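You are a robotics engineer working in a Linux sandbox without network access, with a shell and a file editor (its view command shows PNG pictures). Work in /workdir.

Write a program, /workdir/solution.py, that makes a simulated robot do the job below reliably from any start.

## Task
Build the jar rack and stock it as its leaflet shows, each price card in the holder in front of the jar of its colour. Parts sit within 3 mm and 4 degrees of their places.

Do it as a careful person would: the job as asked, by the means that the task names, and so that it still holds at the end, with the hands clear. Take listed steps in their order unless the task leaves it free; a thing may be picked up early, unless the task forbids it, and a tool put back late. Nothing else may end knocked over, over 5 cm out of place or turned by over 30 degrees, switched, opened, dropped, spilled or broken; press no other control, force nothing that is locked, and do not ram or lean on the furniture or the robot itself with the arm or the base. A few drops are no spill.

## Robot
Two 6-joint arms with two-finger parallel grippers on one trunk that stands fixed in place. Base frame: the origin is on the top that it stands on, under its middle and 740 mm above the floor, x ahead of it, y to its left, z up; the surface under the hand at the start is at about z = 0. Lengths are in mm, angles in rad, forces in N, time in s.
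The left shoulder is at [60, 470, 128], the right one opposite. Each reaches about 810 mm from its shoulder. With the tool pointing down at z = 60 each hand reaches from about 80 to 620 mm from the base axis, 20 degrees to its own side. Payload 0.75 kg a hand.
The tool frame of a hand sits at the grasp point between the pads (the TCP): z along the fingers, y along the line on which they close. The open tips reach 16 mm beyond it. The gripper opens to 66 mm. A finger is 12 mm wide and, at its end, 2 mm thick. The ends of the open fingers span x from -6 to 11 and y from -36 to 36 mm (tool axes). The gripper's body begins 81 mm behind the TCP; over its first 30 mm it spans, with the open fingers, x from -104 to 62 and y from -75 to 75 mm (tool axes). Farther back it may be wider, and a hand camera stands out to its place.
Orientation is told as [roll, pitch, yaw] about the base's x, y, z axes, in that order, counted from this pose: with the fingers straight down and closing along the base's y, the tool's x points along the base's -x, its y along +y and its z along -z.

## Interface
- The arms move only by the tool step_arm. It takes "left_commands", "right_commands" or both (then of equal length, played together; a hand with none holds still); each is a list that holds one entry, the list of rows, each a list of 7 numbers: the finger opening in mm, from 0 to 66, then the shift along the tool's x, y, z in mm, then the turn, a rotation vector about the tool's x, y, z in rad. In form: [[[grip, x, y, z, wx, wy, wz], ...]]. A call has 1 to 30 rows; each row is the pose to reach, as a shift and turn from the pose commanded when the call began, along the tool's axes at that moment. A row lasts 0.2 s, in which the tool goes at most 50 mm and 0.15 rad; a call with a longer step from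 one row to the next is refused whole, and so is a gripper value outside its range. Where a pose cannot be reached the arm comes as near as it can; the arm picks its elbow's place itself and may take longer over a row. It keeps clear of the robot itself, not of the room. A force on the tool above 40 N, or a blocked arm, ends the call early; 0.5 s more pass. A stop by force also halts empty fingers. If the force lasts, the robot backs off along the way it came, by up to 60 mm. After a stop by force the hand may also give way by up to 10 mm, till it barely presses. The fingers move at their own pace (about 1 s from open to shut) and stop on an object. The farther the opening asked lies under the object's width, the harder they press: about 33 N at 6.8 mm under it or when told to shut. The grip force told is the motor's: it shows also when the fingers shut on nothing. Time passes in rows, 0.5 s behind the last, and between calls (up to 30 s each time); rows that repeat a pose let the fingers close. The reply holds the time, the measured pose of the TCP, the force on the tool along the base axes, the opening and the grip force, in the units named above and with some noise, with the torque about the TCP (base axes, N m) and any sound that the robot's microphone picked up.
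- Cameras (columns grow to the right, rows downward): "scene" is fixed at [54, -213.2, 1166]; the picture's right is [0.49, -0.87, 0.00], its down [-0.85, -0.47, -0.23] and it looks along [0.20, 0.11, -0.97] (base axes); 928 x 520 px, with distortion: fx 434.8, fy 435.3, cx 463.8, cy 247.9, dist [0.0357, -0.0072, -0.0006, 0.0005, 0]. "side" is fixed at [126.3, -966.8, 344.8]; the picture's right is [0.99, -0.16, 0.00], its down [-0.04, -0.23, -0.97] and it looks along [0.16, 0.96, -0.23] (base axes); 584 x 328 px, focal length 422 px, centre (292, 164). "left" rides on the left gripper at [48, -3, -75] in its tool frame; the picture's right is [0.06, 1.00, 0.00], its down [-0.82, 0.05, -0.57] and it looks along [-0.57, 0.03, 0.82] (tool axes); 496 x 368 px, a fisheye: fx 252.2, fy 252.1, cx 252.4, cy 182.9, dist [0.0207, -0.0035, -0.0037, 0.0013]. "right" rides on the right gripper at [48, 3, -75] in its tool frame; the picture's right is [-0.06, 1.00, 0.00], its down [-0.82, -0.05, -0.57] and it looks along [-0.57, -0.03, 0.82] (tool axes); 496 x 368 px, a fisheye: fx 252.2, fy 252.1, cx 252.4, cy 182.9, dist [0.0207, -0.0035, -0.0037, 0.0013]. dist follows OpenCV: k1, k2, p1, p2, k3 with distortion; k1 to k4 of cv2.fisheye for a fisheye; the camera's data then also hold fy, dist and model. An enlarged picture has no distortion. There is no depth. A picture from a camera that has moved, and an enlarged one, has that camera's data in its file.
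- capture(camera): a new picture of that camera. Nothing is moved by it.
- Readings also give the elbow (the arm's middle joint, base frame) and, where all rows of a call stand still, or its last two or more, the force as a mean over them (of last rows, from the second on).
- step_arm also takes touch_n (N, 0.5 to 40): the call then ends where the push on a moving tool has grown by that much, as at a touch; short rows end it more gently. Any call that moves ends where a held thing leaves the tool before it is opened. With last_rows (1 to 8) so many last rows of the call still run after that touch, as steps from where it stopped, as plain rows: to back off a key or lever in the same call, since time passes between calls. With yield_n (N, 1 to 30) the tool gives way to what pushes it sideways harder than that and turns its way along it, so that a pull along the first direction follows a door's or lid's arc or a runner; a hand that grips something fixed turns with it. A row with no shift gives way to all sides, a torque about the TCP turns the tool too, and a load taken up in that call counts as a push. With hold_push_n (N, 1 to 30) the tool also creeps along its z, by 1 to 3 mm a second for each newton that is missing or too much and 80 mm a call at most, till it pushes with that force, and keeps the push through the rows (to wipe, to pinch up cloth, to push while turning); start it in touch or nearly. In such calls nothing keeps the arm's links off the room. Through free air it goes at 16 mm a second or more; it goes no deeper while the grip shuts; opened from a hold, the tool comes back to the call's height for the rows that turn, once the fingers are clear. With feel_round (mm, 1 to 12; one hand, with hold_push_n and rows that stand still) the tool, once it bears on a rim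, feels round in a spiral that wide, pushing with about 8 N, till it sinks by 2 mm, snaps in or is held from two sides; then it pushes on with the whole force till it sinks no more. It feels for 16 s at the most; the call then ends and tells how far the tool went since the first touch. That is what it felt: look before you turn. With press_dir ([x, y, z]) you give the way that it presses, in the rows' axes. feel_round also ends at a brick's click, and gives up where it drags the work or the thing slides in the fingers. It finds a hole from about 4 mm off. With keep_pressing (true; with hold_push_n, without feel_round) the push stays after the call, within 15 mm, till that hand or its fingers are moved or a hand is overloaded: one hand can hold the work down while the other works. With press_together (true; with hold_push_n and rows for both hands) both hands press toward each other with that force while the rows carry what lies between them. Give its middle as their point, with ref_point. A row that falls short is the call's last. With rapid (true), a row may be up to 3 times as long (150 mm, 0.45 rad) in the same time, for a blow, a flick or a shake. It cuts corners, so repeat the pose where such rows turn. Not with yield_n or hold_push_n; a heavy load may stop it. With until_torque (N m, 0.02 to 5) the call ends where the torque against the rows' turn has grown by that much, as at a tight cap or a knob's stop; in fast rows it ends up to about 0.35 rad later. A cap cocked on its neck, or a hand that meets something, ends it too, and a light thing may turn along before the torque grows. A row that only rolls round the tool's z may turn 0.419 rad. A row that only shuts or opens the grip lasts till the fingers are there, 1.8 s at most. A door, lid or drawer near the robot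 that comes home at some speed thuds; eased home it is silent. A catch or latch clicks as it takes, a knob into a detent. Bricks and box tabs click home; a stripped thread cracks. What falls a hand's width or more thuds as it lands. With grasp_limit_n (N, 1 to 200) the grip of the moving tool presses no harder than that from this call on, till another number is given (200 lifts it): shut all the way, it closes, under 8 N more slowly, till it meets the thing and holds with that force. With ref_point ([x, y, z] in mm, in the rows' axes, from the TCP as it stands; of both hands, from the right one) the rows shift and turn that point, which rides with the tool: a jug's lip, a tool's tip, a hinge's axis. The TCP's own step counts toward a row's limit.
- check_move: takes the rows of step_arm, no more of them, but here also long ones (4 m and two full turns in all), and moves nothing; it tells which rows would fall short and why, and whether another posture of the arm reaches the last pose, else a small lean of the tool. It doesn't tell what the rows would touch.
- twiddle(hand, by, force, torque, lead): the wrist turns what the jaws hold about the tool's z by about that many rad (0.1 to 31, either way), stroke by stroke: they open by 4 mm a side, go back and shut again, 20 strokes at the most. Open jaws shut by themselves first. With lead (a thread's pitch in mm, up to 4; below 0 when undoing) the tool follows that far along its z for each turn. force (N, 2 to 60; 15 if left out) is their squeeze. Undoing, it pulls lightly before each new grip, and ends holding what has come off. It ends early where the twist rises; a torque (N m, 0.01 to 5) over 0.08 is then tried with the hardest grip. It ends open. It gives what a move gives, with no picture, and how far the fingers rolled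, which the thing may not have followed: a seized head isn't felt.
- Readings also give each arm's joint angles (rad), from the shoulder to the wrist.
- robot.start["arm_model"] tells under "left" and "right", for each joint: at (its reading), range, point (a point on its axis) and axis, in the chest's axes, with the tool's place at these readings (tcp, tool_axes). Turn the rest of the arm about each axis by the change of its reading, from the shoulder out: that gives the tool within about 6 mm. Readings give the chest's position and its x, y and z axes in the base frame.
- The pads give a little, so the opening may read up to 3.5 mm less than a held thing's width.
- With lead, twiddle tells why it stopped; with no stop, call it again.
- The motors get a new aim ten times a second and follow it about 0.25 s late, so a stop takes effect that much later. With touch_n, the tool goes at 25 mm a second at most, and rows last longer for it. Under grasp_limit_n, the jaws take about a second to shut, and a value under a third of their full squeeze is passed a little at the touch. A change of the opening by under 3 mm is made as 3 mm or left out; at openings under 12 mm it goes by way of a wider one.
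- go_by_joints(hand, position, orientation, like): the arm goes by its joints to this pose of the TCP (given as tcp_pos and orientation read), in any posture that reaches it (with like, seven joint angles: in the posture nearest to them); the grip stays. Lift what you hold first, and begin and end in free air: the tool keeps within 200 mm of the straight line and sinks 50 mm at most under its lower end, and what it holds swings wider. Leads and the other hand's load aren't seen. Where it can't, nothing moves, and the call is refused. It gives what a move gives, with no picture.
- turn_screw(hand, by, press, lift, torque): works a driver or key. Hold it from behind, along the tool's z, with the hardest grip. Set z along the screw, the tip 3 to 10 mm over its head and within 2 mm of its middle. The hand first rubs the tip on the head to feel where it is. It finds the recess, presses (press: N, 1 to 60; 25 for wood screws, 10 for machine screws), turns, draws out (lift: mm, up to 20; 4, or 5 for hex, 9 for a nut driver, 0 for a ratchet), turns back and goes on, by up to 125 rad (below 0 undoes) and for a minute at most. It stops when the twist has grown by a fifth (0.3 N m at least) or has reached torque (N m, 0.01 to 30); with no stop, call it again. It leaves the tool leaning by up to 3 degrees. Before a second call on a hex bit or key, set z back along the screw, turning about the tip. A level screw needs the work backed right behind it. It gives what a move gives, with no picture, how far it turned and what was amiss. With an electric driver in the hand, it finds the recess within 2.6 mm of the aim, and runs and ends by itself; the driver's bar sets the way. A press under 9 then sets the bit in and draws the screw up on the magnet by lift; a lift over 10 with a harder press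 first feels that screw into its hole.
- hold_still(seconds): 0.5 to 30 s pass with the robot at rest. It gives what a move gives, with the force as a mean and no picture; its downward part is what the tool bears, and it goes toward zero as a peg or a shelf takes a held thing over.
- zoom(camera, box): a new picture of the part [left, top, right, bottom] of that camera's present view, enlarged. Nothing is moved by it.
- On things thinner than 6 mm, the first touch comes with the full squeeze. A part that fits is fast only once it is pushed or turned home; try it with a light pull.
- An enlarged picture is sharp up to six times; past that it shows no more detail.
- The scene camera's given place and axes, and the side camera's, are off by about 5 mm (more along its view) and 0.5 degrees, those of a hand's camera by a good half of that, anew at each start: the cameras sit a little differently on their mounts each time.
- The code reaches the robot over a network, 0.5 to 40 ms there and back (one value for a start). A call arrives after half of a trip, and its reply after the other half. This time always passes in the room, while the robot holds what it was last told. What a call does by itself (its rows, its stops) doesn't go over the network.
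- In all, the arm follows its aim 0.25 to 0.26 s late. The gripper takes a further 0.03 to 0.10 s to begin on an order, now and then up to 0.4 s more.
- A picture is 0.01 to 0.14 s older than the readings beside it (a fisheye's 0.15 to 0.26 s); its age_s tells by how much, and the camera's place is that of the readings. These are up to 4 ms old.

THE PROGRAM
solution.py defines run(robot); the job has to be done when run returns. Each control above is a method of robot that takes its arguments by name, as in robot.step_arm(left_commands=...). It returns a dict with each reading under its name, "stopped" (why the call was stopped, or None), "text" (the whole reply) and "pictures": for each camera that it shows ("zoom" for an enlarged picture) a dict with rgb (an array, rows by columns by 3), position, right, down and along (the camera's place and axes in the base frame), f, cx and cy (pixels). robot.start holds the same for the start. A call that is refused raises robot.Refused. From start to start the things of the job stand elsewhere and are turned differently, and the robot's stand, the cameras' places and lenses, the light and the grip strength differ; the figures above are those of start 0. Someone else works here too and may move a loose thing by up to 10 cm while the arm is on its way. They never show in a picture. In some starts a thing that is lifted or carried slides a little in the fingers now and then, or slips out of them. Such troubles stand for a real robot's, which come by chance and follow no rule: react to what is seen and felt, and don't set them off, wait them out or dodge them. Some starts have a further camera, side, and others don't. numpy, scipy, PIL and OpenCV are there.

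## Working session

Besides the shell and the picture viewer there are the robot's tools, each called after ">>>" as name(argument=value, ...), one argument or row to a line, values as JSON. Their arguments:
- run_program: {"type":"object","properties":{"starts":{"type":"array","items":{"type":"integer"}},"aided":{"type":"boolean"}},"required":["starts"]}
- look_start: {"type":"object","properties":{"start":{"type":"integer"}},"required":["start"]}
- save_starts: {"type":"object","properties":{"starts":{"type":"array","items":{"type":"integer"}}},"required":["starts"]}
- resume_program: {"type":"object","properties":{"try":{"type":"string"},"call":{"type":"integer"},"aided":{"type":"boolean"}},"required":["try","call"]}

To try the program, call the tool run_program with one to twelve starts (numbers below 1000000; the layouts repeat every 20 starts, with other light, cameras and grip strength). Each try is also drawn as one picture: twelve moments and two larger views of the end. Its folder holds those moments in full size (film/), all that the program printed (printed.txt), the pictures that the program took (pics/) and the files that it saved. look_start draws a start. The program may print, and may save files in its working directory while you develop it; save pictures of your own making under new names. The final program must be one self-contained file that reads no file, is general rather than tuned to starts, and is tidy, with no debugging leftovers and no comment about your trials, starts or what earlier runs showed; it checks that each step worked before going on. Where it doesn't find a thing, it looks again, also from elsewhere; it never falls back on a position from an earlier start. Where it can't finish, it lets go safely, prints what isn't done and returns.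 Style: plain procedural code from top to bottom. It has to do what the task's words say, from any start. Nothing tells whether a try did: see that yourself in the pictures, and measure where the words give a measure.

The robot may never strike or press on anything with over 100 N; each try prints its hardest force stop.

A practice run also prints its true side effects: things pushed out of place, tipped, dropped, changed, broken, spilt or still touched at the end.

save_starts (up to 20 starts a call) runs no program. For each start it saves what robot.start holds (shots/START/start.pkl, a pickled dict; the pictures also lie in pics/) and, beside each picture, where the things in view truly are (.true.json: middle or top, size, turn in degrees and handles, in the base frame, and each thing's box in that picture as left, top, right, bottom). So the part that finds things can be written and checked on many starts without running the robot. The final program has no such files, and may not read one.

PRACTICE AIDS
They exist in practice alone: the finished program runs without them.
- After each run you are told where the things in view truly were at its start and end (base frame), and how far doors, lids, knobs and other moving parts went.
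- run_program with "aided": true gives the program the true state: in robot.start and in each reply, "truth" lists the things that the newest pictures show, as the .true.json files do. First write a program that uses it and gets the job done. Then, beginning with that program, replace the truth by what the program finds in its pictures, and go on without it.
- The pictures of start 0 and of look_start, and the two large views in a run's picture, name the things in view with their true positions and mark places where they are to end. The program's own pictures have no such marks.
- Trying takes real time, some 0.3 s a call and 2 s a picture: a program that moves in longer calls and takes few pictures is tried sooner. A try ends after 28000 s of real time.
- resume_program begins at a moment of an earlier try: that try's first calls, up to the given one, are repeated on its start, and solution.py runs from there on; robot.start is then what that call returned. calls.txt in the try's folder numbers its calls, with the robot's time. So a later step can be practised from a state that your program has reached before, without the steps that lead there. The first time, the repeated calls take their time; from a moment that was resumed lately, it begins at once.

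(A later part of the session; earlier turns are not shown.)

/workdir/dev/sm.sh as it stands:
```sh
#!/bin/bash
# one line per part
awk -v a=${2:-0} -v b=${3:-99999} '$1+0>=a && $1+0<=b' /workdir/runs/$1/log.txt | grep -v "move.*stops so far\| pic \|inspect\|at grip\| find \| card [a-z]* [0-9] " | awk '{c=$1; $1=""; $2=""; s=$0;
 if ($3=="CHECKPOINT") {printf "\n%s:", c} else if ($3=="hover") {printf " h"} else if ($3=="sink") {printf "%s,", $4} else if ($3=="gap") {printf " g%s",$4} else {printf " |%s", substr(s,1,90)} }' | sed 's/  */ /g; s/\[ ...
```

>>> run_program(
  starts=[63,67,68,69,73,74,76,77,60,62,65,71],
  aided=true,
)

```text
start 63: the program ran to its end; ended at 1331 s after 1011 calls; force stops 0; side effects: none; picture: runs/035_start63/film.png
truly, at the start (base frame, mm): jar rack base middle [238.0, -156.0, 15.0], turned -170.0 degrees; stepped side panel middle [558.0, 171.0, 104.0], turned -81.0 degrees; stepped side panel middle [569.0, 102.0, 104.0], turned -81.0 degrees; jar shelf middle [126.0, 232.0, 9.0], turned 61.0 degrees; jar shelf middle [401.0, 187.0, 9.0], turned -91.0 degrees; rack sign middle [482.0, -116.0, 36.0], turned -96.0 degrees; red sweet jar middle [309.0, -404.0, 30.0], turned -89.0 degrees; red price card middle [404.0, -488.0, 25.0], turned -90.0 degrees; yellow sweet jar middle [176.0, -347.0, 30.0], turned -92.0 degrees; yellow price card middle [447.0, -488.0, 25.0], turned -90.0 degrees; green sweet jar middle [320.0, -334.0, 30.0], turned 94.0 degrees; green price card middle [403.0, -352.0, 25.0], turned -90.0 degrees; purple sweet jar middle [262.0, -528.0, 30.0], turned 34.0 degrees; purple price card middle [446.0, -420.0, 25.0], turned -90.0 degrees; pink sweet jar middle [342.0, -507.0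, 30.0], turned -75.0 degrees; pink price card middle [403.0, -420.0, 25.0], turned -90.0 degrees
truly, at the end (base frame, mm): jar rack base middle [238.0, -156.0, 15.0], turned -170.0 degrees; stepped side panel middle [118.0, -177.0, 108.0], turned -170.0 degrees; stepped side panel middle [359.0, -134.0, 108.0], turned -170.0 degrees; jar shelf middle [242.0, -175.0, 111.0], turned -170.0 degrees; jar shelf middle [231.0, -112.0, 57.0], turned -169.0 degrees; rack sign middle [249.0, -218.0, 197.0], turned -170.0 degrees; red sweet jar middle [304.0, -103.0, 86.0], turned -78.0 degrees; red price card middle [298.0, -74.0, 73.0], turned -169.0 degrees; yellow sweet jar middle [232.0, -117.0, 86.0], turned -6.0 degrees; yellow price card middle [227.0, -88.0, 73.0], turned -169.0 degrees; green sweet jar middle [162.0, -131.0, 86.0], turned -90.0 degrees; green price card middle [156.0, -101.0, 73.0], turned -169.0 degrees; purple sweet jar middle [314.0, -166.0, 140.0], turned 104.0 degrees; purple price card middle [308.0, -138.0, 127.0], turned -170.0 degrees; pink sweet jar middle [243.0, -180.0, 140.0], turned 146.0 degrees; pink price card middle [238.0, -150.0, 127.0], turned -170.0 degrees
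The rack is built and stocked.

start 67: the program ran to its end; ended at 1178 s after 816 calls; force stops 0; side effects: none; picture: runs/035_start67/film.png
truly, at the start (base frame, mm): jar rack base middle [229.0, -33.0, 15.0], turned 112.0 degrees; stepped side panel middle [541.0, 293.0, 104.0], turned -104.0 degrees; stepped side panel middle [524.0, 225.0, 104.0], turned -104.0 degrees; jar shelf middle [255.0, 333.0, 9.0], turned -89.0 degrees; jar shelf middle [351.0, 360.0, 9.0], turned -86.0 degrees; rack sign middle [469.0, -19.0, 36.0], turned -97.0 degrees; red sweet jar middle [340.0, -338.0, 30.0], turned -89.0 degrees; red price card middle [470.0, -366.0, 25.0], turned -68.0 degrees; yellow sweet jar middle [198.0, -239.0, 30.0], turned 88.0 degrees; yellow price card middle [510.0, -350.0, 25.0], turned -68.0 degrees; green sweet jar middle [333.0, -259.0, 30.0], turned -79.0 degrees; green price card middle [419.0, -240.0, 25.0], turned -68.0 degrees; purple sweet jar middle [169.0, -323.0, 30.0], turned 12.0 degrees; purple price card middle [484.0, -287.0, 25.0], turned -68.0 degrees; pink sweet jar middle [253.0, -404.0, 30.0], turned -76.0 degrees; pink price card middle [444.0, -303.0, 25.0], turned -68.0 degrees
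truly, at the end (base frame, mm): jar rack base middle [229.0, -33.0, 15.0], turned 112.0 degrees; stepped side panel middle [183.0, 80.0, 108.0], turned 112.0 degrees; stepped side panel middle [275.0, -146.0, 108.0], turned 112.0 degrees; jar shelf middle [210.0, -41.0, 111.0], turned 112.0 degrees; jar shelf middle [271.0, -16.0, 57.0], turned 112.0 degrees; rack sign middle [171.0, -56.0, 197.0], turned 112.0 degrees; red sweet jar middle [293.0, -85.0, 86.0], turned 8.0 degrees; red price card middle [321.0, -74.0, 73.0], turned 112.0 degrees; yellow sweet jar middle [267.0, -18.0, 86.0], turned -29.0 degrees; yellow price card middle [293.0, -7.0, 73.0], turned 112.0 degrees; green sweet jar middle [238.0, 49.0, 86.0], turned -102.0 degrees; green price card middle [266.0, 60.0, 73.0], turned 112.0 degrees; purple sweet jar middle [233.0, -110.0, 140.0], turned -87.0 degrees; purple price card middle [260.0, -98.0, 127.0], turned 112.0 degrees; pink sweet jar middle [206.0, -43.0, 140.0], turned -115.0 degrees; pink price card middle [233.0, -31.0, 127.0], turned 112.0 degrees
Setback: the pink card is not where it was.
Setback: the red card is not where it was.
Setback: the yellow jar is not where it was.
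The rack is built and stocked.

start 68: the program ran to its end; ended at 1198 s after 853 calls; force stops 0; side effects: none; picture: runs/035_start68/film.png
truly, at the start (base frame, mm): jar rack base middle [223.0, -2.0, 15.0], turned -168.0 degrees; stepped side panel middle [557.0, 267.0, 104.0], turned -105.0 degrees; stepped side panel middle [539.0, 200.0, 104.0], turned -105.0 degrees; jar shelf middle [216.0, 377.0, 9.0], turned 96.0 degrees; jar shelf middle [363.0, 351.0, 9.0], turned -100.0 degrees; rack sign middle [476.0, -47.0, 36.0], turned -82.0 degrees; red sweet jar middle [338.0, -304.0, 30.0], turned -79.0 degrees; red price card middle [394.0, -373.0, 25.0], turned -89.0 degrees; yellow sweet jar middle [253.0, -160.0, 30.0], turned -68.0 degrees; yellow price card middle [437.0, -373.0, 25.0], turned -89.0 degrees; green sweet jar middle [298.0, -230.0, 30.0], turned -96.0 degrees; green price card middle [393.0, -237.0, 25.0], turned -89.0 degrees; purple sweet jar middle [182.0, -351.0, 30.0], turned 129.0 degrees; purple price card middle [436.0, -305.0, 25.0], turned -89.0 degrees; pink sweet jar middle [291.0, -436.0, 30.0], turned -77.0 degrees; pink price card middle [394.0, -305.0, 25.0], turned -89.0 degrees
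truly, at the end (base frame, mm): jar rack base middle [223.0, -2.0, 15.0], turned -168.0 degrees; stepped side panel middle [103.0, -26.0, 108.0], turned -168.0 degrees; stepped side panel middle [342.0, 24.0, 108.0], turned -168.0 degrees; jar shelf middle [227.0, -21.0, 111.0], turned -168.0 degrees; jar shelf middle [214.0, 42.0, 57.0], turned -168.0 degrees; rack sign middle [235.0, -63.0, 197.0], turned -168.0 degrees; red sweet jar middle [286.0, 52.0, 86.0], turned 53.0 degrees; red price card middle [279.0, 81.0, 73.0], turned -168.0 degrees; yellow sweet jar middle [216.0, 38.0, 86.0], turned 61.0 degrees; yellow price card middle [209.0, 65.0, 73.0], turned -168.0 degrees; green sweet jar middle [146.0, 21.0, 86.0], turned 96.0 degrees; green price card middle [139.0, 51.0, 73.0], turned -168.0 degrees; purple sweet jar middle [298.0, -10.0, 140.0], turned -175.0 degrees; purple price card middle [293.0, 18.0, 127.0], turned -168.0 degrees; pink sweet jar middle [229.0, -26.0, 140.0], turned 68.0 degrees; pink price card middle [223.0, 4.0, 127.0], turned -168.0 degrees
The rack is built and stocked.

start 69: the program ran to its end; ended at 1454 s after 1105 calls; force stops 0; side effects: none; picture: runs/035_start69/film.png
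truly, at the start (base frame, mm): jar rack base middle [254.0, -64.0, 15.0], turned 129.0 degrees; stepped side panel middle [523.0, 192.0, 104.0], turned -97.0 degrees; stepped side panel middle [514.0, 122.0, 104.0], turned -97.0 degrees; jar shelf middle [197.0, 260.0, 9.0], turned -107.0 degrees; jar shelf middle [337.0, 275.0, 9.0], turned -80.0 degrees; rack sign middle [471.0, -102.0, 36.0], turned -98.0 degrees; red sweet jar middle [345.0, -354.0, 30.0], turned -120.0 degrees; red price card middle [437.0, -435.0, 25.0], turned -95.0 degrees; yellow sweet jar middle [196.0, -282.0, 30.0], turned -91.0 degrees; yellow price card middle [480.0, -439.0, 25.0], turned -95.0 degrees; green sweet jar middle [378.0, -277.0, 30.0], turned -100.0 degrees; green price card middle [449.0, -300.0, 25.0], turned -95.0 degrees; purple sweet jar middle [183.0, -398.0, 30.0], turned -78.0 degrees; purple price card middle [486.0, -371.0, 25.0], turned -95.0 degrees; pink sweet jar middle [304.0, -439.0, 30.0], turned -118.0 degrees; pink price card middle [443.0, -368.0, 25.0], turned -95.0 degrees
truly, at the end (base frame, mm): jar rack base middle [256.0, -63.0, 15.0], turned 130.0 degrees; stepped side panel middle [177.0, 31.0, 108.0], turned 130.0 degrees; stepped side panel middle [334.0, -156.0, 108.0], turned 130.0 degrees; jar shelf middle [241.0, -75.0, 111.0], turned 130.0 degrees; jar shelf middle [290.0, -34.0, 57.0], turned 130.0 degrees; rack sign middle [207.0, -103.0, 197.0], turned 130.0 degrees; red sweet jar middle [333.0, -92.0, 86.0], turned -5.0 degrees; red price card middle [355.0, -73.0, 73.0], turned 130.0 degrees; yellow sweet jar middle [287.0, -37.0, 86.0], turned -140.0 degrees; yellow price card middle [310.0, -18.0, 73.0], turned 130.0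 degrees; green sweet jar middle [240.0, 18.0, 86.0], turned -150.0 degrees; green price card middle [263.0, 37.0, 73.0], turned 130.0 degrees; purple sweet jar middle [283.0, -134.0, 140.0], turned -40.0 degrees; purple price card middle [306.0, -115.0, 127.0], turned 130.0 degrees; pink sweet jar middle [238.0, -78.0, 140.0], turned 13.0 degrees; pink price card middle [260.0, -59.0, 127.0], turned 130.0 degrees
Setback: the shelf 1 has slipped out of the fingers.
Setback: the shelf 2 is not where it was.
Setback: the shelf 2 does not go into its place.
The rack is built and stocked.

start 73: the program ran to its end; ended at 1054 s after 818 calls; force stops 0; side effects: none; picture: runs/035_start73/film.png
truly, at the start (base frame, mm): jar rack base middle [351.0, -11.0, 15.0], turned -89.0 degrees; stepped side panel middle [516.0, 266.0, 104.0], turned -85.0 degrees; stepped side panel middle [522.0, 196.0, 104.0], turned -85.0 degrees; jar shelf middle [151.0, 87.0, 9.0], turned 96.0 degrees; jar shelf middle [374.0, 427.0, 9.0], turned -154.0 degrees; rack sign middle [503.0, -77.0, 36.0], turned -85.0 degrees; red sweet jar middle [317.0, -328.0, 30.0], turned -110.0 degrees; red price card middle [450.0, -410.0, 25.0], turned -87.0 degrees; yellow sweet jar middle [162.0, -136.0, 30.0], turned -124.0 degrees; yellow price card middle [493.0, -408.0, 25.0], turned -87.0 degrees; green sweet jar middle [346.0, -226.0, 30.0], turned -114.0 degrees; green price card middle [444.0, -274.0, 25.0], turned -87.0 degrees; purple sweet jar middle [184.0, -281.0, 30.0], turned -122.0 degrees; purple price card middle [490.0, -340.0, 25.0], turned -87.0 degrees; pink sweet jar middle [262.0, -416.0, 30.0], turned -87.0 degrees; pink price card middle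 [447.0, -342.0, 25.0], turned -87.0 degrees
truly, at the end (base frame, mm): jar rack base middle [351.0, -11.0, 15.0], turned -89.0 degrees; stepped side panel middle [354.0, -132.0, 108.0], turned -89.0 degrees; stepped side panel middle [349.0, 111.0, 108.0], turned -89.0 degrees; jar shelf middle [308.0, -12.0, 57.0], turned -89.0 degrees; jar shelf middle [372.0, -9.0, 111.0], turned -89.0 degrees; rack sign middle [415.0, -10.0, 197.0], turned -89.0 degrees; red sweet jar middle [312.0, 60.0, 86.0], turned -33.0 degrees; red price card middle [281.0, 60.0, 73.0], turned -89.0 degrees; yellow sweet jar middle [313.0, -11.0, 86.0], turned -107.0 degrees; yellow price card middle [283.0, -12.0, 73.0], turned -89.0 degrees; green sweet jar middle [315.0, -84.0, 86.0], turned 172.0 degrees; green price card middle [285.0, -85.0, 73.0], turned -89.0 degrees; purple sweet jar middle [376.0, 62.0, 140.0], turned -74.0 degrees; purple price card middle [345.0, 62.0, 127.0], turned -89.0 degrees; pink sweet jar middle [377.0, -9.0, 140.0], turned 154.0 degrees; pink price card middle [347.0, -9.0, 127.0], turned -89.0 degrees
The blue card has slid in the fingers.
The rack is built and stocked.

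start 74: the program ran to its end; ended at 1031 s after 791 calls; force stops 0; side effects: none; picture: runs/035_start74/film.png
truly, at the start (base frame, mm): jar rack base middle [337.0, -30.0, 15.0], turned -90.0 degrees; stepped side panel middle [507.0, 257.0, 104.0], turned -110.0 degrees; stepped side panel middle [484.0, 191.0, 104.0], turned -110.0 degrees; jar shelf middle [122.0, 162.0, 9.0], turned -100.0 degrees; jar shelf middle [259.0, 305.0, 9.0], turned -84.0 degrees; rack sign middle [462.0, -16.0, 36.0], turned -88.0 degrees; red sweet jar middle [285.0, -320.0, 30.0], turned -107.0 degrees; red price card middle [417.0, -371.0, 25.0], turned -85.0 degrees; yellow sweet jar middle [194.0, -141.0, 30.0], turned -97.0 degrees; yellow price card middle [460.0, -367.0, 25.0], turned -85.0 degrees; green sweet jar middle [322.0, -245.0, 30.0], turned -109.0 degrees; green price card middle [404.0, -236.0, 25.0], turned -85.0 degrees; purple sweet jar middle [101.0, -339.0, 30.0], turned 64.0 degrees; purple price card middle [453.0, -299.0, 25.0], turned -85.0 degrees; pink sweet jar middle [199.0, -381.0, 30.0], turned -86.0 degrees; pink price card middle [411.0, -303.0, 25.0], turned -85.0 degrees
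truly, at the end (base frame, mm): jar rack base middle [337.0, -30.0, 15.0], turned -90.0 degrees; stepped side panel middle [338.0, -152.0, 108.0], turned -90.0 degrees; stepped side panel middle [336.0, 92.0, 108.0], turned -90.0 degrees; jar shelf middle [294.0, -31.0, 57.0], turned -90.0 degrees; jar shelf middle [358.0, -30.0, 111.0], turned -90.0 degrees; rack sign middle [401.0, -29.0, 197.0], turned -90.0 degrees; red sweet jar middle [298.0, 42.0, 86.0], turned 150.0 degrees; red price card middle [268.0, 41.0, 73.0], turned -89.0 degrees; yellow sweet jar middle [299.0, -30.0, 86.0], turned -66.0 degrees; yellow price card middle [269.0, -31.0, 73.0], turned -90.0 degrees; green sweet jar middle [299.0, -103.0, 86.0], turned 162.0 degrees; green price card middle [269.0, -103.0, 73.0], turned -90.0 degrees; purple sweet jar middle [362.0, 42.0, 140.0], turned 173.0 degrees; purple price card middle [333.0, 42.0, 127.0], turned -90.0 degrees; pink sweet jar middle [363.0, -29.0, 140.0], turned 128.0 degrees; pink price card middle [333.0, -30.0, 127.0], turned -90.0 degrees
The purple card has slid in the fingers.
The purple jar has slid in the fingers.
The rack is built and stocked.

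start 76: the program ran to its end; ended at 1247 s after 909 calls; force stops 0; side effects: none; picture: runs/035_start76/film.png
truly, at the start (base frame, mm): jar rack base middle [258.0, -41.0, 15.0], turned -177.0 degrees; stepped side panel middle [449.0, 308.0, 104.0], turned -71.0 degrees; stepped side panel middle [471.0, 241.0, 104.0], turned -71.0 degrees; jar shelf middle [172.0, 230.0, 9.0], turned 83.0 degrees; jar shelf middle [275.0, 386.0, 9.0], turned -91.0 degrees; rack sign middle [457.0, 2.0, 36.0], turned -88.0 degrees; red sweet jar middle [260.0, -259.0, 30.0], turned -86.0 degrees; red price card middle [402.0, -362.0, 25.0], turned -82.0 degrees; yellow sweet jar middle [199.0, -174.0, 30.0], turned -78.0 degrees; yellow price card middle [444.0, -357.0, 25.0], turned -82.0 degrees; green sweet jar middle [301.0, -184.0, 30.0], turned -47.0 degrees; green price card middle [383.0, -228.0, 25.0], turned -82.0 degrees; purple sweet jar middle [76.0, -277.0, 30.0], turned -98.0 degrees; purple price card middle [435.0, -289.0, 25.0], turned -82.0 degrees; pink sweet jar middle [257.0, -368.0, 30.0], turned -94.0 degrees; pink price card middle [392.0, -295.0, 25.0], turned -82.0 degrees
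truly, at the end (base frame, mm): jar rack base middle [258.0, -41.0, 15.0], turned -177.0 degrees; stepped side panel middle [137.0, -48.0, 108.0], turned -177.0 degrees; stepped side panel middle [380.0, -35.0, 108.0], turned -177.0 degrees; jar shelf middle [259.0, -61.0, 111.0], turned -177.0 degrees; jar shelf middle [255.0, 2.0, 57.0], turned -177.0 degrees; rack sign middle [262.0, -105.0, 197.0], turned -177.0 degrees; red sweet jar middle [327.0, 0.0, 86.0], turned -68.0 degrees; red price card middle [326.0, 30.0, 73.0], turned -177.0 degrees; yellow sweet jar middle [255.0, -3.0, 86.0], turned 104.0 degrees; yellow price card middle [254.0, 27.0, 73.0], turned -177.0 degrees; green sweet jar middle [183.0, -7.0, 86.0], turned 121.0 degrees; green price card middle [182.0, 23.0, 73.0], turned -177.0 degrees; purple sweet jar middle [332.0, -61.0, 140.0], turned -140.0 degrees; purple price card middle [330.0, -32.0, 127.0], turned -177.0 degrees; pink sweet jar middle [260.0, -66.0, 140.0], turned -32.0 degrees; pink price card middle [258.0, -36.0, 127.0], turned -177.0 degrees
The rack is built and stocked.

start 77: the program ran to its end; ended at 1207 s after 858 calls; force stops 0; side effects: none; picture: runs/035_start77/film.png
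truly, at the start (base frame, mm): jar rack base middle [304.0, -48.0, 15.0], turned -174.0 degrees; stepped side panel middle [476.0, 259.0, 104.0], turned -66.0 degrees; stepped side panel middle [504.0, 195.0, 104.0], turned -66.0 degrees; jar shelf middle [193.0, 265.0, 9.0], turned -88.0 degrees; jar shelf middle [304.0, 343.0, 9.0], turned -78.0 degrees; rack sign middle [510.0, -24.0, 36.0], turned -89.0 degrees; red sweet jar middle [327.0, -297.0, 30.0], turned -76.0 degrees; red price card middle [430.0, -418.0, 25.0], turned -81.0 degrees; yellow sweet jar middle [193.0, -213.0, 30.0], turned -85.0 degrees; green sweet jar middle [376.0, -199.0, 30.0], turned -76.0 degrees; green price card middle [409.0, -284.0, 25.0], turned -81.0 degrees; purple sweet jar middle [169.0, -306.0, 30.0], turned -86.0 degrees; purple price card middle [462.0, -345.0, 25.0], turned -81.0 degrees; pink sweet jar middle [291.0, -378.0, 30.0], turned 25.0 degrees; pink price card middle [419.0, -351.0, 25.0], turned -81.0 degrees; blue sweet jar middle [266.0, -218.0, 30.0], turned -84.0 degrees
truly, at the end (base frame, mm): jar rack base middle [304.0, -48.0, 15.0], turned -174.0 degrees; stepped side panel middle [183.0, -60.0, 108.0], turned -174.0 degrees; stepped side panel middle [426.0, -36.0, 108.0], turned -174.0 degrees; jar shelf middle [306.0, -68.0, 111.0], turned -174.0 degrees; jar shelf middle [301.0, -5.0, 57.0], turned -174.0 degrees; rack sign middle [311.0, -111.0, 197.0], turned -174.0 degrees; red sweet jar middle [373.0, -3.0, 86.0], turned 167.0 degrees; red price card middle [370.0, 27.0, 73.0], turned -174.0 degrees; yellow sweet jar middle [300.0, -9.0, 86.0], turned 71.0 degrees; yellow price card middle [298.0, 19.0, 73.0], turned -174.0 degrees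; green sweet jar middle [230.0, -18.0, 86.0], turned 120.0 degrees; green price card middle [226.0, 12.0, 73.0], turned -175.0 degrees; purple sweet jar middle [377.0, -66.0, 140.0], turned 85.0 degrees; purple price card middle [375.0, -36.0, 127.0], turned -174.0 degrees; pink sweet jar middle [307.0, -73.0, 140.0], turned 79.0 degrees; pink price card middle [304.0, -43.0, 127.0], turned -174.0 degrees
Setback: the shelf 2 is not where it was.
Setback: the red jar has slipped out of the fingers.
The rack is built and stocked.

start 60: the program ran to its end; ended at 1746 s after 1155 calls; force stops 0; side effects: none; picture: runs/035_start60/film.png
truly, at the start (base frame, mm): jar rack base middle [227.0, 83.0, 15.0], turned 167.0 degrees; stepped side panel middle [535.0, 296.0, 104.0], turned -90.0 degrees; stepped side panel middle [535.0, 226.0, 104.0], turned -90.0 degrees; jar shelf middle [219.0, 369.0, 9.0], turned -92.0 degrees; jar shelf middle [344.0, 392.0, 9.0], turned -94.0 degrees; rack sign middle [475.0, 19.0, 36.0], turned -73.0 degrees; red sweet jar middle [320.0, -274.0, 30.0], turned -97.0 degrees; red price card middle [435.0, -336.0, 25.0], turned -90.0 degrees; yellow sweet jar middle [334.0, -81.0, 30.0], turned -112.0 degrees; yellow price card middle [477.0, -336.0, 25.0], turned -90.0 degrees; green sweet jar middle [216.0, -150.0, 30.0], turned -72.0 degrees; green price card middle [436.0, -200.0, 25.0], turned -90.0 degrees; purple sweet jar middle [143.0, -339.0, 30.0], turned -73.0 degrees; purple price card middle [478.0, -268.0, 25.0], turned -90.0 degrees; pink sweet jar middle [306.0, -382.0, 30.0], turned -84.0 degrees; pink price card middle [435.0, -268.0, 25.0], turned -90.0 degrees
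truly, at the end (base frame, mm): jar rack base middle [227.0, 83.0, 15.0], turned 167.0 degrees; stepped side panel middle [108.0, 110.0, 108.0], turned 167.0 degrees; stepped side panel middle [346.0, 56.0, 108.0], turned 167.0 degrees; jar shelf middle [223.0, 63.0, 111.0], turned 167.0 degrees; jar shelf middle [238.0, 125.0, 57.0], turned 167.0 degrees; rack sign middle [213.0, 21.0, 197.0], turned 167.0 degrees; red sweet jar middle [307.0, 104.0, 86.0], turned -156.0 degrees; red price card middle [314.0, 133.0, 73.0], turned 167.0 degrees; yellow sweet jar middle [237.0, 121.0, 86.0], turned 101.0 degrees; yellow price card middle [243.0, 150.0, 73.0], turned 167.0 degrees; green sweet jar middle [166.0, 136.0, 86.0], turned 141.0 degrees; green price card middle [172.0, 165.0, 73.0], turned 167.0 degrees; purple sweet jar middle [293.0, 41.0, 140.0], turned 19.0 degrees; purple price card middle [298.0, 71.0, 127.0], turned 167.0 degrees; pink sweet jar middle [222.0, 58.0, 140.0], turned -142.0 degrees; pink price card middle [229.0, 87.0, 127.0], turned 167.0 degrees
Setback: no way to pass the green jar to the other hand.
Setback: no way to pass the green jar to the other hand.
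Setback: no way to pass the green jar to the other hand.
Setback: no way to pass the green jar to the other hand.
The rack is built and stocked.

start 62: the program ran to its end; ended at 1054 s after 792 calls; force stops 0; side effects: none; picture: runs/035_start62/film.png
truly, at the start (base frame, mm): jar rack base middle [245.0, -20.0, 15.0], turned 157.0 degrees; stepped side panel middle [526.0, 247.0, 104.0], turned -97.0 degrees; stepped side panel middle [517.0, 178.0, 104.0], turned -97.0 degrees; jar shelf middle [326.0, 360.0, 9.0], turned 83.0 degrees; jar shelf middle [581.0, 339.0, 9.0], turned -3.0 degrees; rack sign middle [472.0, -17.0, 36.0], turned -80.0 degrees; red sweet jar middle [320.0, -335.0, 30.0], turned -95.0 degrees; red price card middle [419.0, -382.0, 25.0], turned -100.0 degrees; yellow sweet jar middle [198.0, -248.0, 30.0], turned -125.0 degrees; yellow price card middle [461.0, -389.0, 25.0], turned -100.0 degrees; green sweet jar middle [307.0, -202.0, 30.0], turned -110.0 degrees; green price card middle [442.0, -248.0, 25.0], turned -100.0 degrees; purple sweet jar middle [235.0, -433.0, 30.0], turned -71.0 degrees; purple price card middle [473.0, -322.0, 25.0], turned -100.0 degrees; pink sweet jar middle [312.0, -416.0, 30.0], turned -145.0 degrees; pink price card middle [430.0, -315.0, 25.0], turned -100.0 degrees
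truly, at the end (base frame, mm): jar rack base middle [245.0, -20.0, 15.0], turned 157.0 degrees; stepped side panel middle [132.0, 27.0, 108.0], turned 157.0 degrees; stepped side panel middle [358.0, -67.0, 108.0], turned 157.0 degrees; jar shelf middle [262.0, 20.0, 57.0], turned 158.0 degrees; jar shelf middle [238.0, -38.0, 111.0], turned 158.0 degrees; rack sign middle [221.0, -79.0, 197.0], turned 157.0 degrees; red sweet jar middle [326.0, -12.0, 86.0], turned 62.0 degrees; red price card middle [338.0, 15.0, 73.0], turned 158.0 degrees; yellow sweet jar middle [260.0, 15.0, 86.0], turned -87.0 degrees; yellow price card middle [272.0, 43.0, 73.0], turned 158.0 degrees; green sweet jar middle [194.0, 43.0, 86.0], turned 54.0 degrees; green price card middle [205.0, 70.0, 73.0], turned 158.0 degrees; purple sweet jar middle [303.0, -70.0, 140.0], turned -34.0 degrees; purple price card middle [314.0, -43.0, 127.0], turned 157.0 degrees; pink sweet jar middle [236.0, -42.0, 140.0], turned -137.0 degrees; pink price card middle [247.0, -15.0, 127.0], turned 158.0 degrees
The rack is built and stocked.

start 65: the program ran to its end; ended at 1178 s after 866 calls; force stops 0; side effects: none; picture: runs/035_start65/film.png
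truly, at the start (base frame, mm): jar rack base middle [317.0, -6.0, 15.0], turned 88.0 degrees; stepped side panel middle [530.0, 260.0, 104.0], turned -86.0 degrees; stepped side panel middle [535.0, 190.0, 104.0], turned -86.0 degrees; jar shelf middle [230.0, 402.0, 9.0], turned 77.0 degrees; jar shelf middle [361.0, 338.0, 9.0], turned -93.0 degrees; rack sign middle [454.0, -68.0, 36.0], turned -82.0 degrees; red sweet jar middle [329.0, -304.0, 30.0], turned -105.0 degrees; red price card middle [405.0, -410.0, 25.0], turned -85.0 degrees; yellow sweet jar middle [177.0, -193.0, 30.0], turned -115.0 degrees; yellow price card middle [448.0, -406.0, 25.0], turned -85.0 degrees; green sweet jar middle [250.0, -224.0, 30.0], turned -115.0 degrees; green price card middle [394.0, -274.0, 25.0], turned -85.0 degrees; purple sweet jar middle [134.0, -319.0, 30.0], turned 72.0 degrees; purple price card middle [442.0, -339.0, 25.0], turned -85.0 degrees; pink sweet jar middle [312.0, -391.0, 30.0], turned -111.0 degrees; pink price card middle [399.0, -342.0, 25.0], turned -85.0 degrees
truly, at the end (base frame, mm): jar rack base middle [317.0, -6.0, 15.0], turned 88.0 degrees; stepped side panel middle [321.0, 115.0, 108.0], turned 88.0 degrees; stepped side panel middle [314.0, -128.0, 108.0], turned 88.0 degrees; jar shelf middle [361.0, -7.0, 57.0], turned 88.0 degrees; jar shelf middle [297.0, -6.0, 111.0], turned 88.0 degrees; rack sign middle [254.0, -5.0, 197.0], turned 88.0 degrees; red sweet jar middle [353.0, -79.0, 86.0], turned -47.0 degrees; red price card middle [383.0, -80.0, 73.0], turned 88.0 degrees; yellow sweet jar middle [357.0, -7.0, 86.0], turned -101.0 degrees; yellow price card middle [386.0, -9.0, 73.0], turned 88.0 degrees; green sweet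 jar middle [359.0, 65.0, 86.0], turned -132.0 degrees; green price card middle [388.0, 64.0, 73.0], turned 88.0 degrees; purple sweet jar middle [289.0, -78.0, 140.0], turned -50.0 degrees; purple price card middle [320.0, -79.0, 127.0], turned 88.0 degrees; pink sweet jar middle [292.0, -6.0, 140.0], turned -83.0 degrees; pink price card middle [322.0, -6.0, 127.0], turned 88.0 degrees
The rack is built and stocked.

start 71: the program ran to its end; ended at 1077 s after 849 calls; force stops 0; side effects: none; picture: runs/035_start71/film.png
truly, at the start (base frame, mm): jar rack base middle [202.0, -193.0, 15.0], turned 5.0 degrees; stepped side panel middle [517.0, 209.0, 104.0], turned -110.0 degrees; stepped side panel middle [493.0, 143.0, 104.0], turned -110.0 degrees; jar shelf middle [240.0, -2.0, 9.0], turned 7.0 degrees; jar shelf middle [306.0, 224.0, 9.0], turned -87.0 degrees; rack sign middle [537.0, -72.0, 36.0], turned -58.0 degrees; red sweet jar middle [327.0, -405.0, 30.0], turned -85.0 degrees; red price card middle [473.0, -496.0, 25.0], turned -68.0 degrees; yellow sweet jar middle [180.0, -344.0, 30.0], turned -105.0 degrees; yellow price card middle [513.0, -480.0, 25.0], turned -68.0 degrees; green sweet jar middle [405.0, -239.0, 30.0], turned -91.0 degrees; green price card middle [423.0, -369.0, 25.0], turned -68.0 degrees; purple sweet jar middle [225.0, -502.0, 30.0], turned -94.0 degrees; purple price card middle [488.0, -417.0, 25.0], turned -68.0 degrees; pink sweet jar middle [322.0, -529.0, 30.0], turned -103.0 degrees; pink price card middle [448.0, -433.0, 25.0], turned -68.0 degrees
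truly, at the end (base frame, mm): jar rack base middle [202.0, -193.0, 15.0], turned 5.0 degrees; stepped side panel middle [324.0, -182.0, 108.0], turned 5.0 degrees; stepped side panel middle [80.0, -203.0, 108.0], turned 5.0 degrees; jar shelf middle [206.0, -235.0, 57.0], turned 5.0 degrees; jar shelf middle [200.0, -172.0, 111.0], turned 5.0 degrees; rack sign middle [196.0, -129.0, 197.0], turned 5.0 degrees; red sweet jar middle [135.0, -236.0, 86.0], turned -110.0 degrees; red price card middle [137.0, -266.0, 73.0], turned 5.0 degrees; yellow sweet jar middle [206.0, -230.0, 86.0], turned 170.0 degrees; yellow price card middle [209.0, -260.0, 73.0], turned 5.0 degrees; green sweet jar middle [277.0, -225.0, 86.0], turned -116.0 degrees; green price card middle [280.0, -254.0, 73.0], turned 5.0 degrees; purple sweet jar middle [128.0, -172.0, 140.0], turned -119.0 degrees; purple price card middle [131.0, -203.0, 127.0], turned 5.0 degrees; pink sweet jar middle [201.0, -167.0, 140.0], turned -84.0 degrees; pink price card middle [203.0, -197.0, 127.0], turned 5.0 degrees
The rack is built and stocked.
```

```bash
cd /workdir; python3 dev/chk.py 035; bash dev/sm.sh 035_start60 880 | cut -c1-2600
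```

```text
035_start60 max off 1.9 tilts [] []
035_start62 max off 2.4 tilts [] []
035_start63 max off 3.2 tilts [] [('red sweet jar', np.float64(3.2), 0), ('red price card', np.float64(2.5), 1.0), ('purple sweet jar', np.float64(2.7), 0)]
035_start65 max off 1.6 tilts [] []
035_start67 max off 2.4 tilts [] []
035_start68 max off 2.6 tilts [('yellow pri', 3)] [('yellow sweet jar', np.float64(2.6), 0)]
035_start69 max off 2.1 tilts [('yellow pri', 3)] []
035_start71 max off 2.2 tilts [] []
035_start73 max off 2.1 tilts [] []
035_start74 max off 1.3 tilts [] []
035_start76 max off 1.9 tilts [] []
035_start77 max off 330.5 tilts [('blue price', 4)] [('blue sweet jar', np.float64(178.2), 0), ('blue price card', np.float64(330.5), 93.0)]
 g39.6 h1.4,-0.1, | S 0.90 37.40 [-2.1 -0.7 0.] [-0.5 -0.5 -1.3]
905: | plan red jar 7.01 right [0. 0. 43.] g39.6 h-0.7, | plan red jar 1.26 left [1.3 -1.3 42.8] g39.6 h1.2,-0.1, | S 0.78 47.40 [-2.2 0.1 -0.] [0. -1.6 -0.1]
966: | plan yellow jar 7.09 right [-0.6 0.6 42.9] g39.6 h1.9,-0.1, | plan yellow jar 2.90 left [0.9 1.6 55.8] g39.6 h1.7,-0.2, | S 0.89 63.20 [-2. -0.4 0.] [-0.2 -1.7 -0.6]
1043: | plan green jar 7.01 right [0. 0. 43.] g39.6 | SETBACK no way to pass the green jar to the other hand deliver | SETBACK no way to pass the green jar to the other hand deliver | SETBACK no way to pass the green jar to the other hand deliver | SETBACK no way to pass the green jar to the other hand deliver h2.1,-0.0, | plan green jar 4.78 left [1.3 1.3 55.8] g39.6 h1.4,-0.6, | S 0.85 52.60 [-0.1 -0.1 -0.] [-0.1 -0.1 0.2]
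1122: | S .86 266.20 [-0.1 -0. 0.1] [0. -0.4 0.6] | S 0.59 30.80 [-0.8 -1.7 -0.] [-0.5 -0.6 -0.2] | S 0.84 33.60 [-0.8 0.1 -0.1] [-0.4 -1.1 -0.2] | S 0.67 26.20 [-0.5 -1. -0.] [-0.3 -0.4 -0.2] | S 0.81 40.60 [-0. -1.5 -0.] [0.6 -0.1 0.4] | S 0.61 12.60 [0. -0. -0.] [-0.1 -0.7 0.2] | S 0.86 52.60 [-0.1 -0. 0.] [-0. 0. 0.1] | S 0.80 109.00 [0.7 0. 0.1] [0.3 0.3 -0.1] | S 0.84 52.40 [0.9 0.1 0.1] [-0.5 0.1 0.5] | S 0.69 99.60 [0.5 0.6 0.1] [0.1 -0. 0.2] | S 0.81 58.40 [0.2 -0. 0.] [-0.6 0.2 0.1] | S 0.75 44.40 [0.2 -0.1 0.2] [0.4 -0.2 0.2] | S 0.70 45.80 [-0.1 -0.1 0.1] [0.5 0.1 0.3] | END robot 1903 s, cpu 125 s
```

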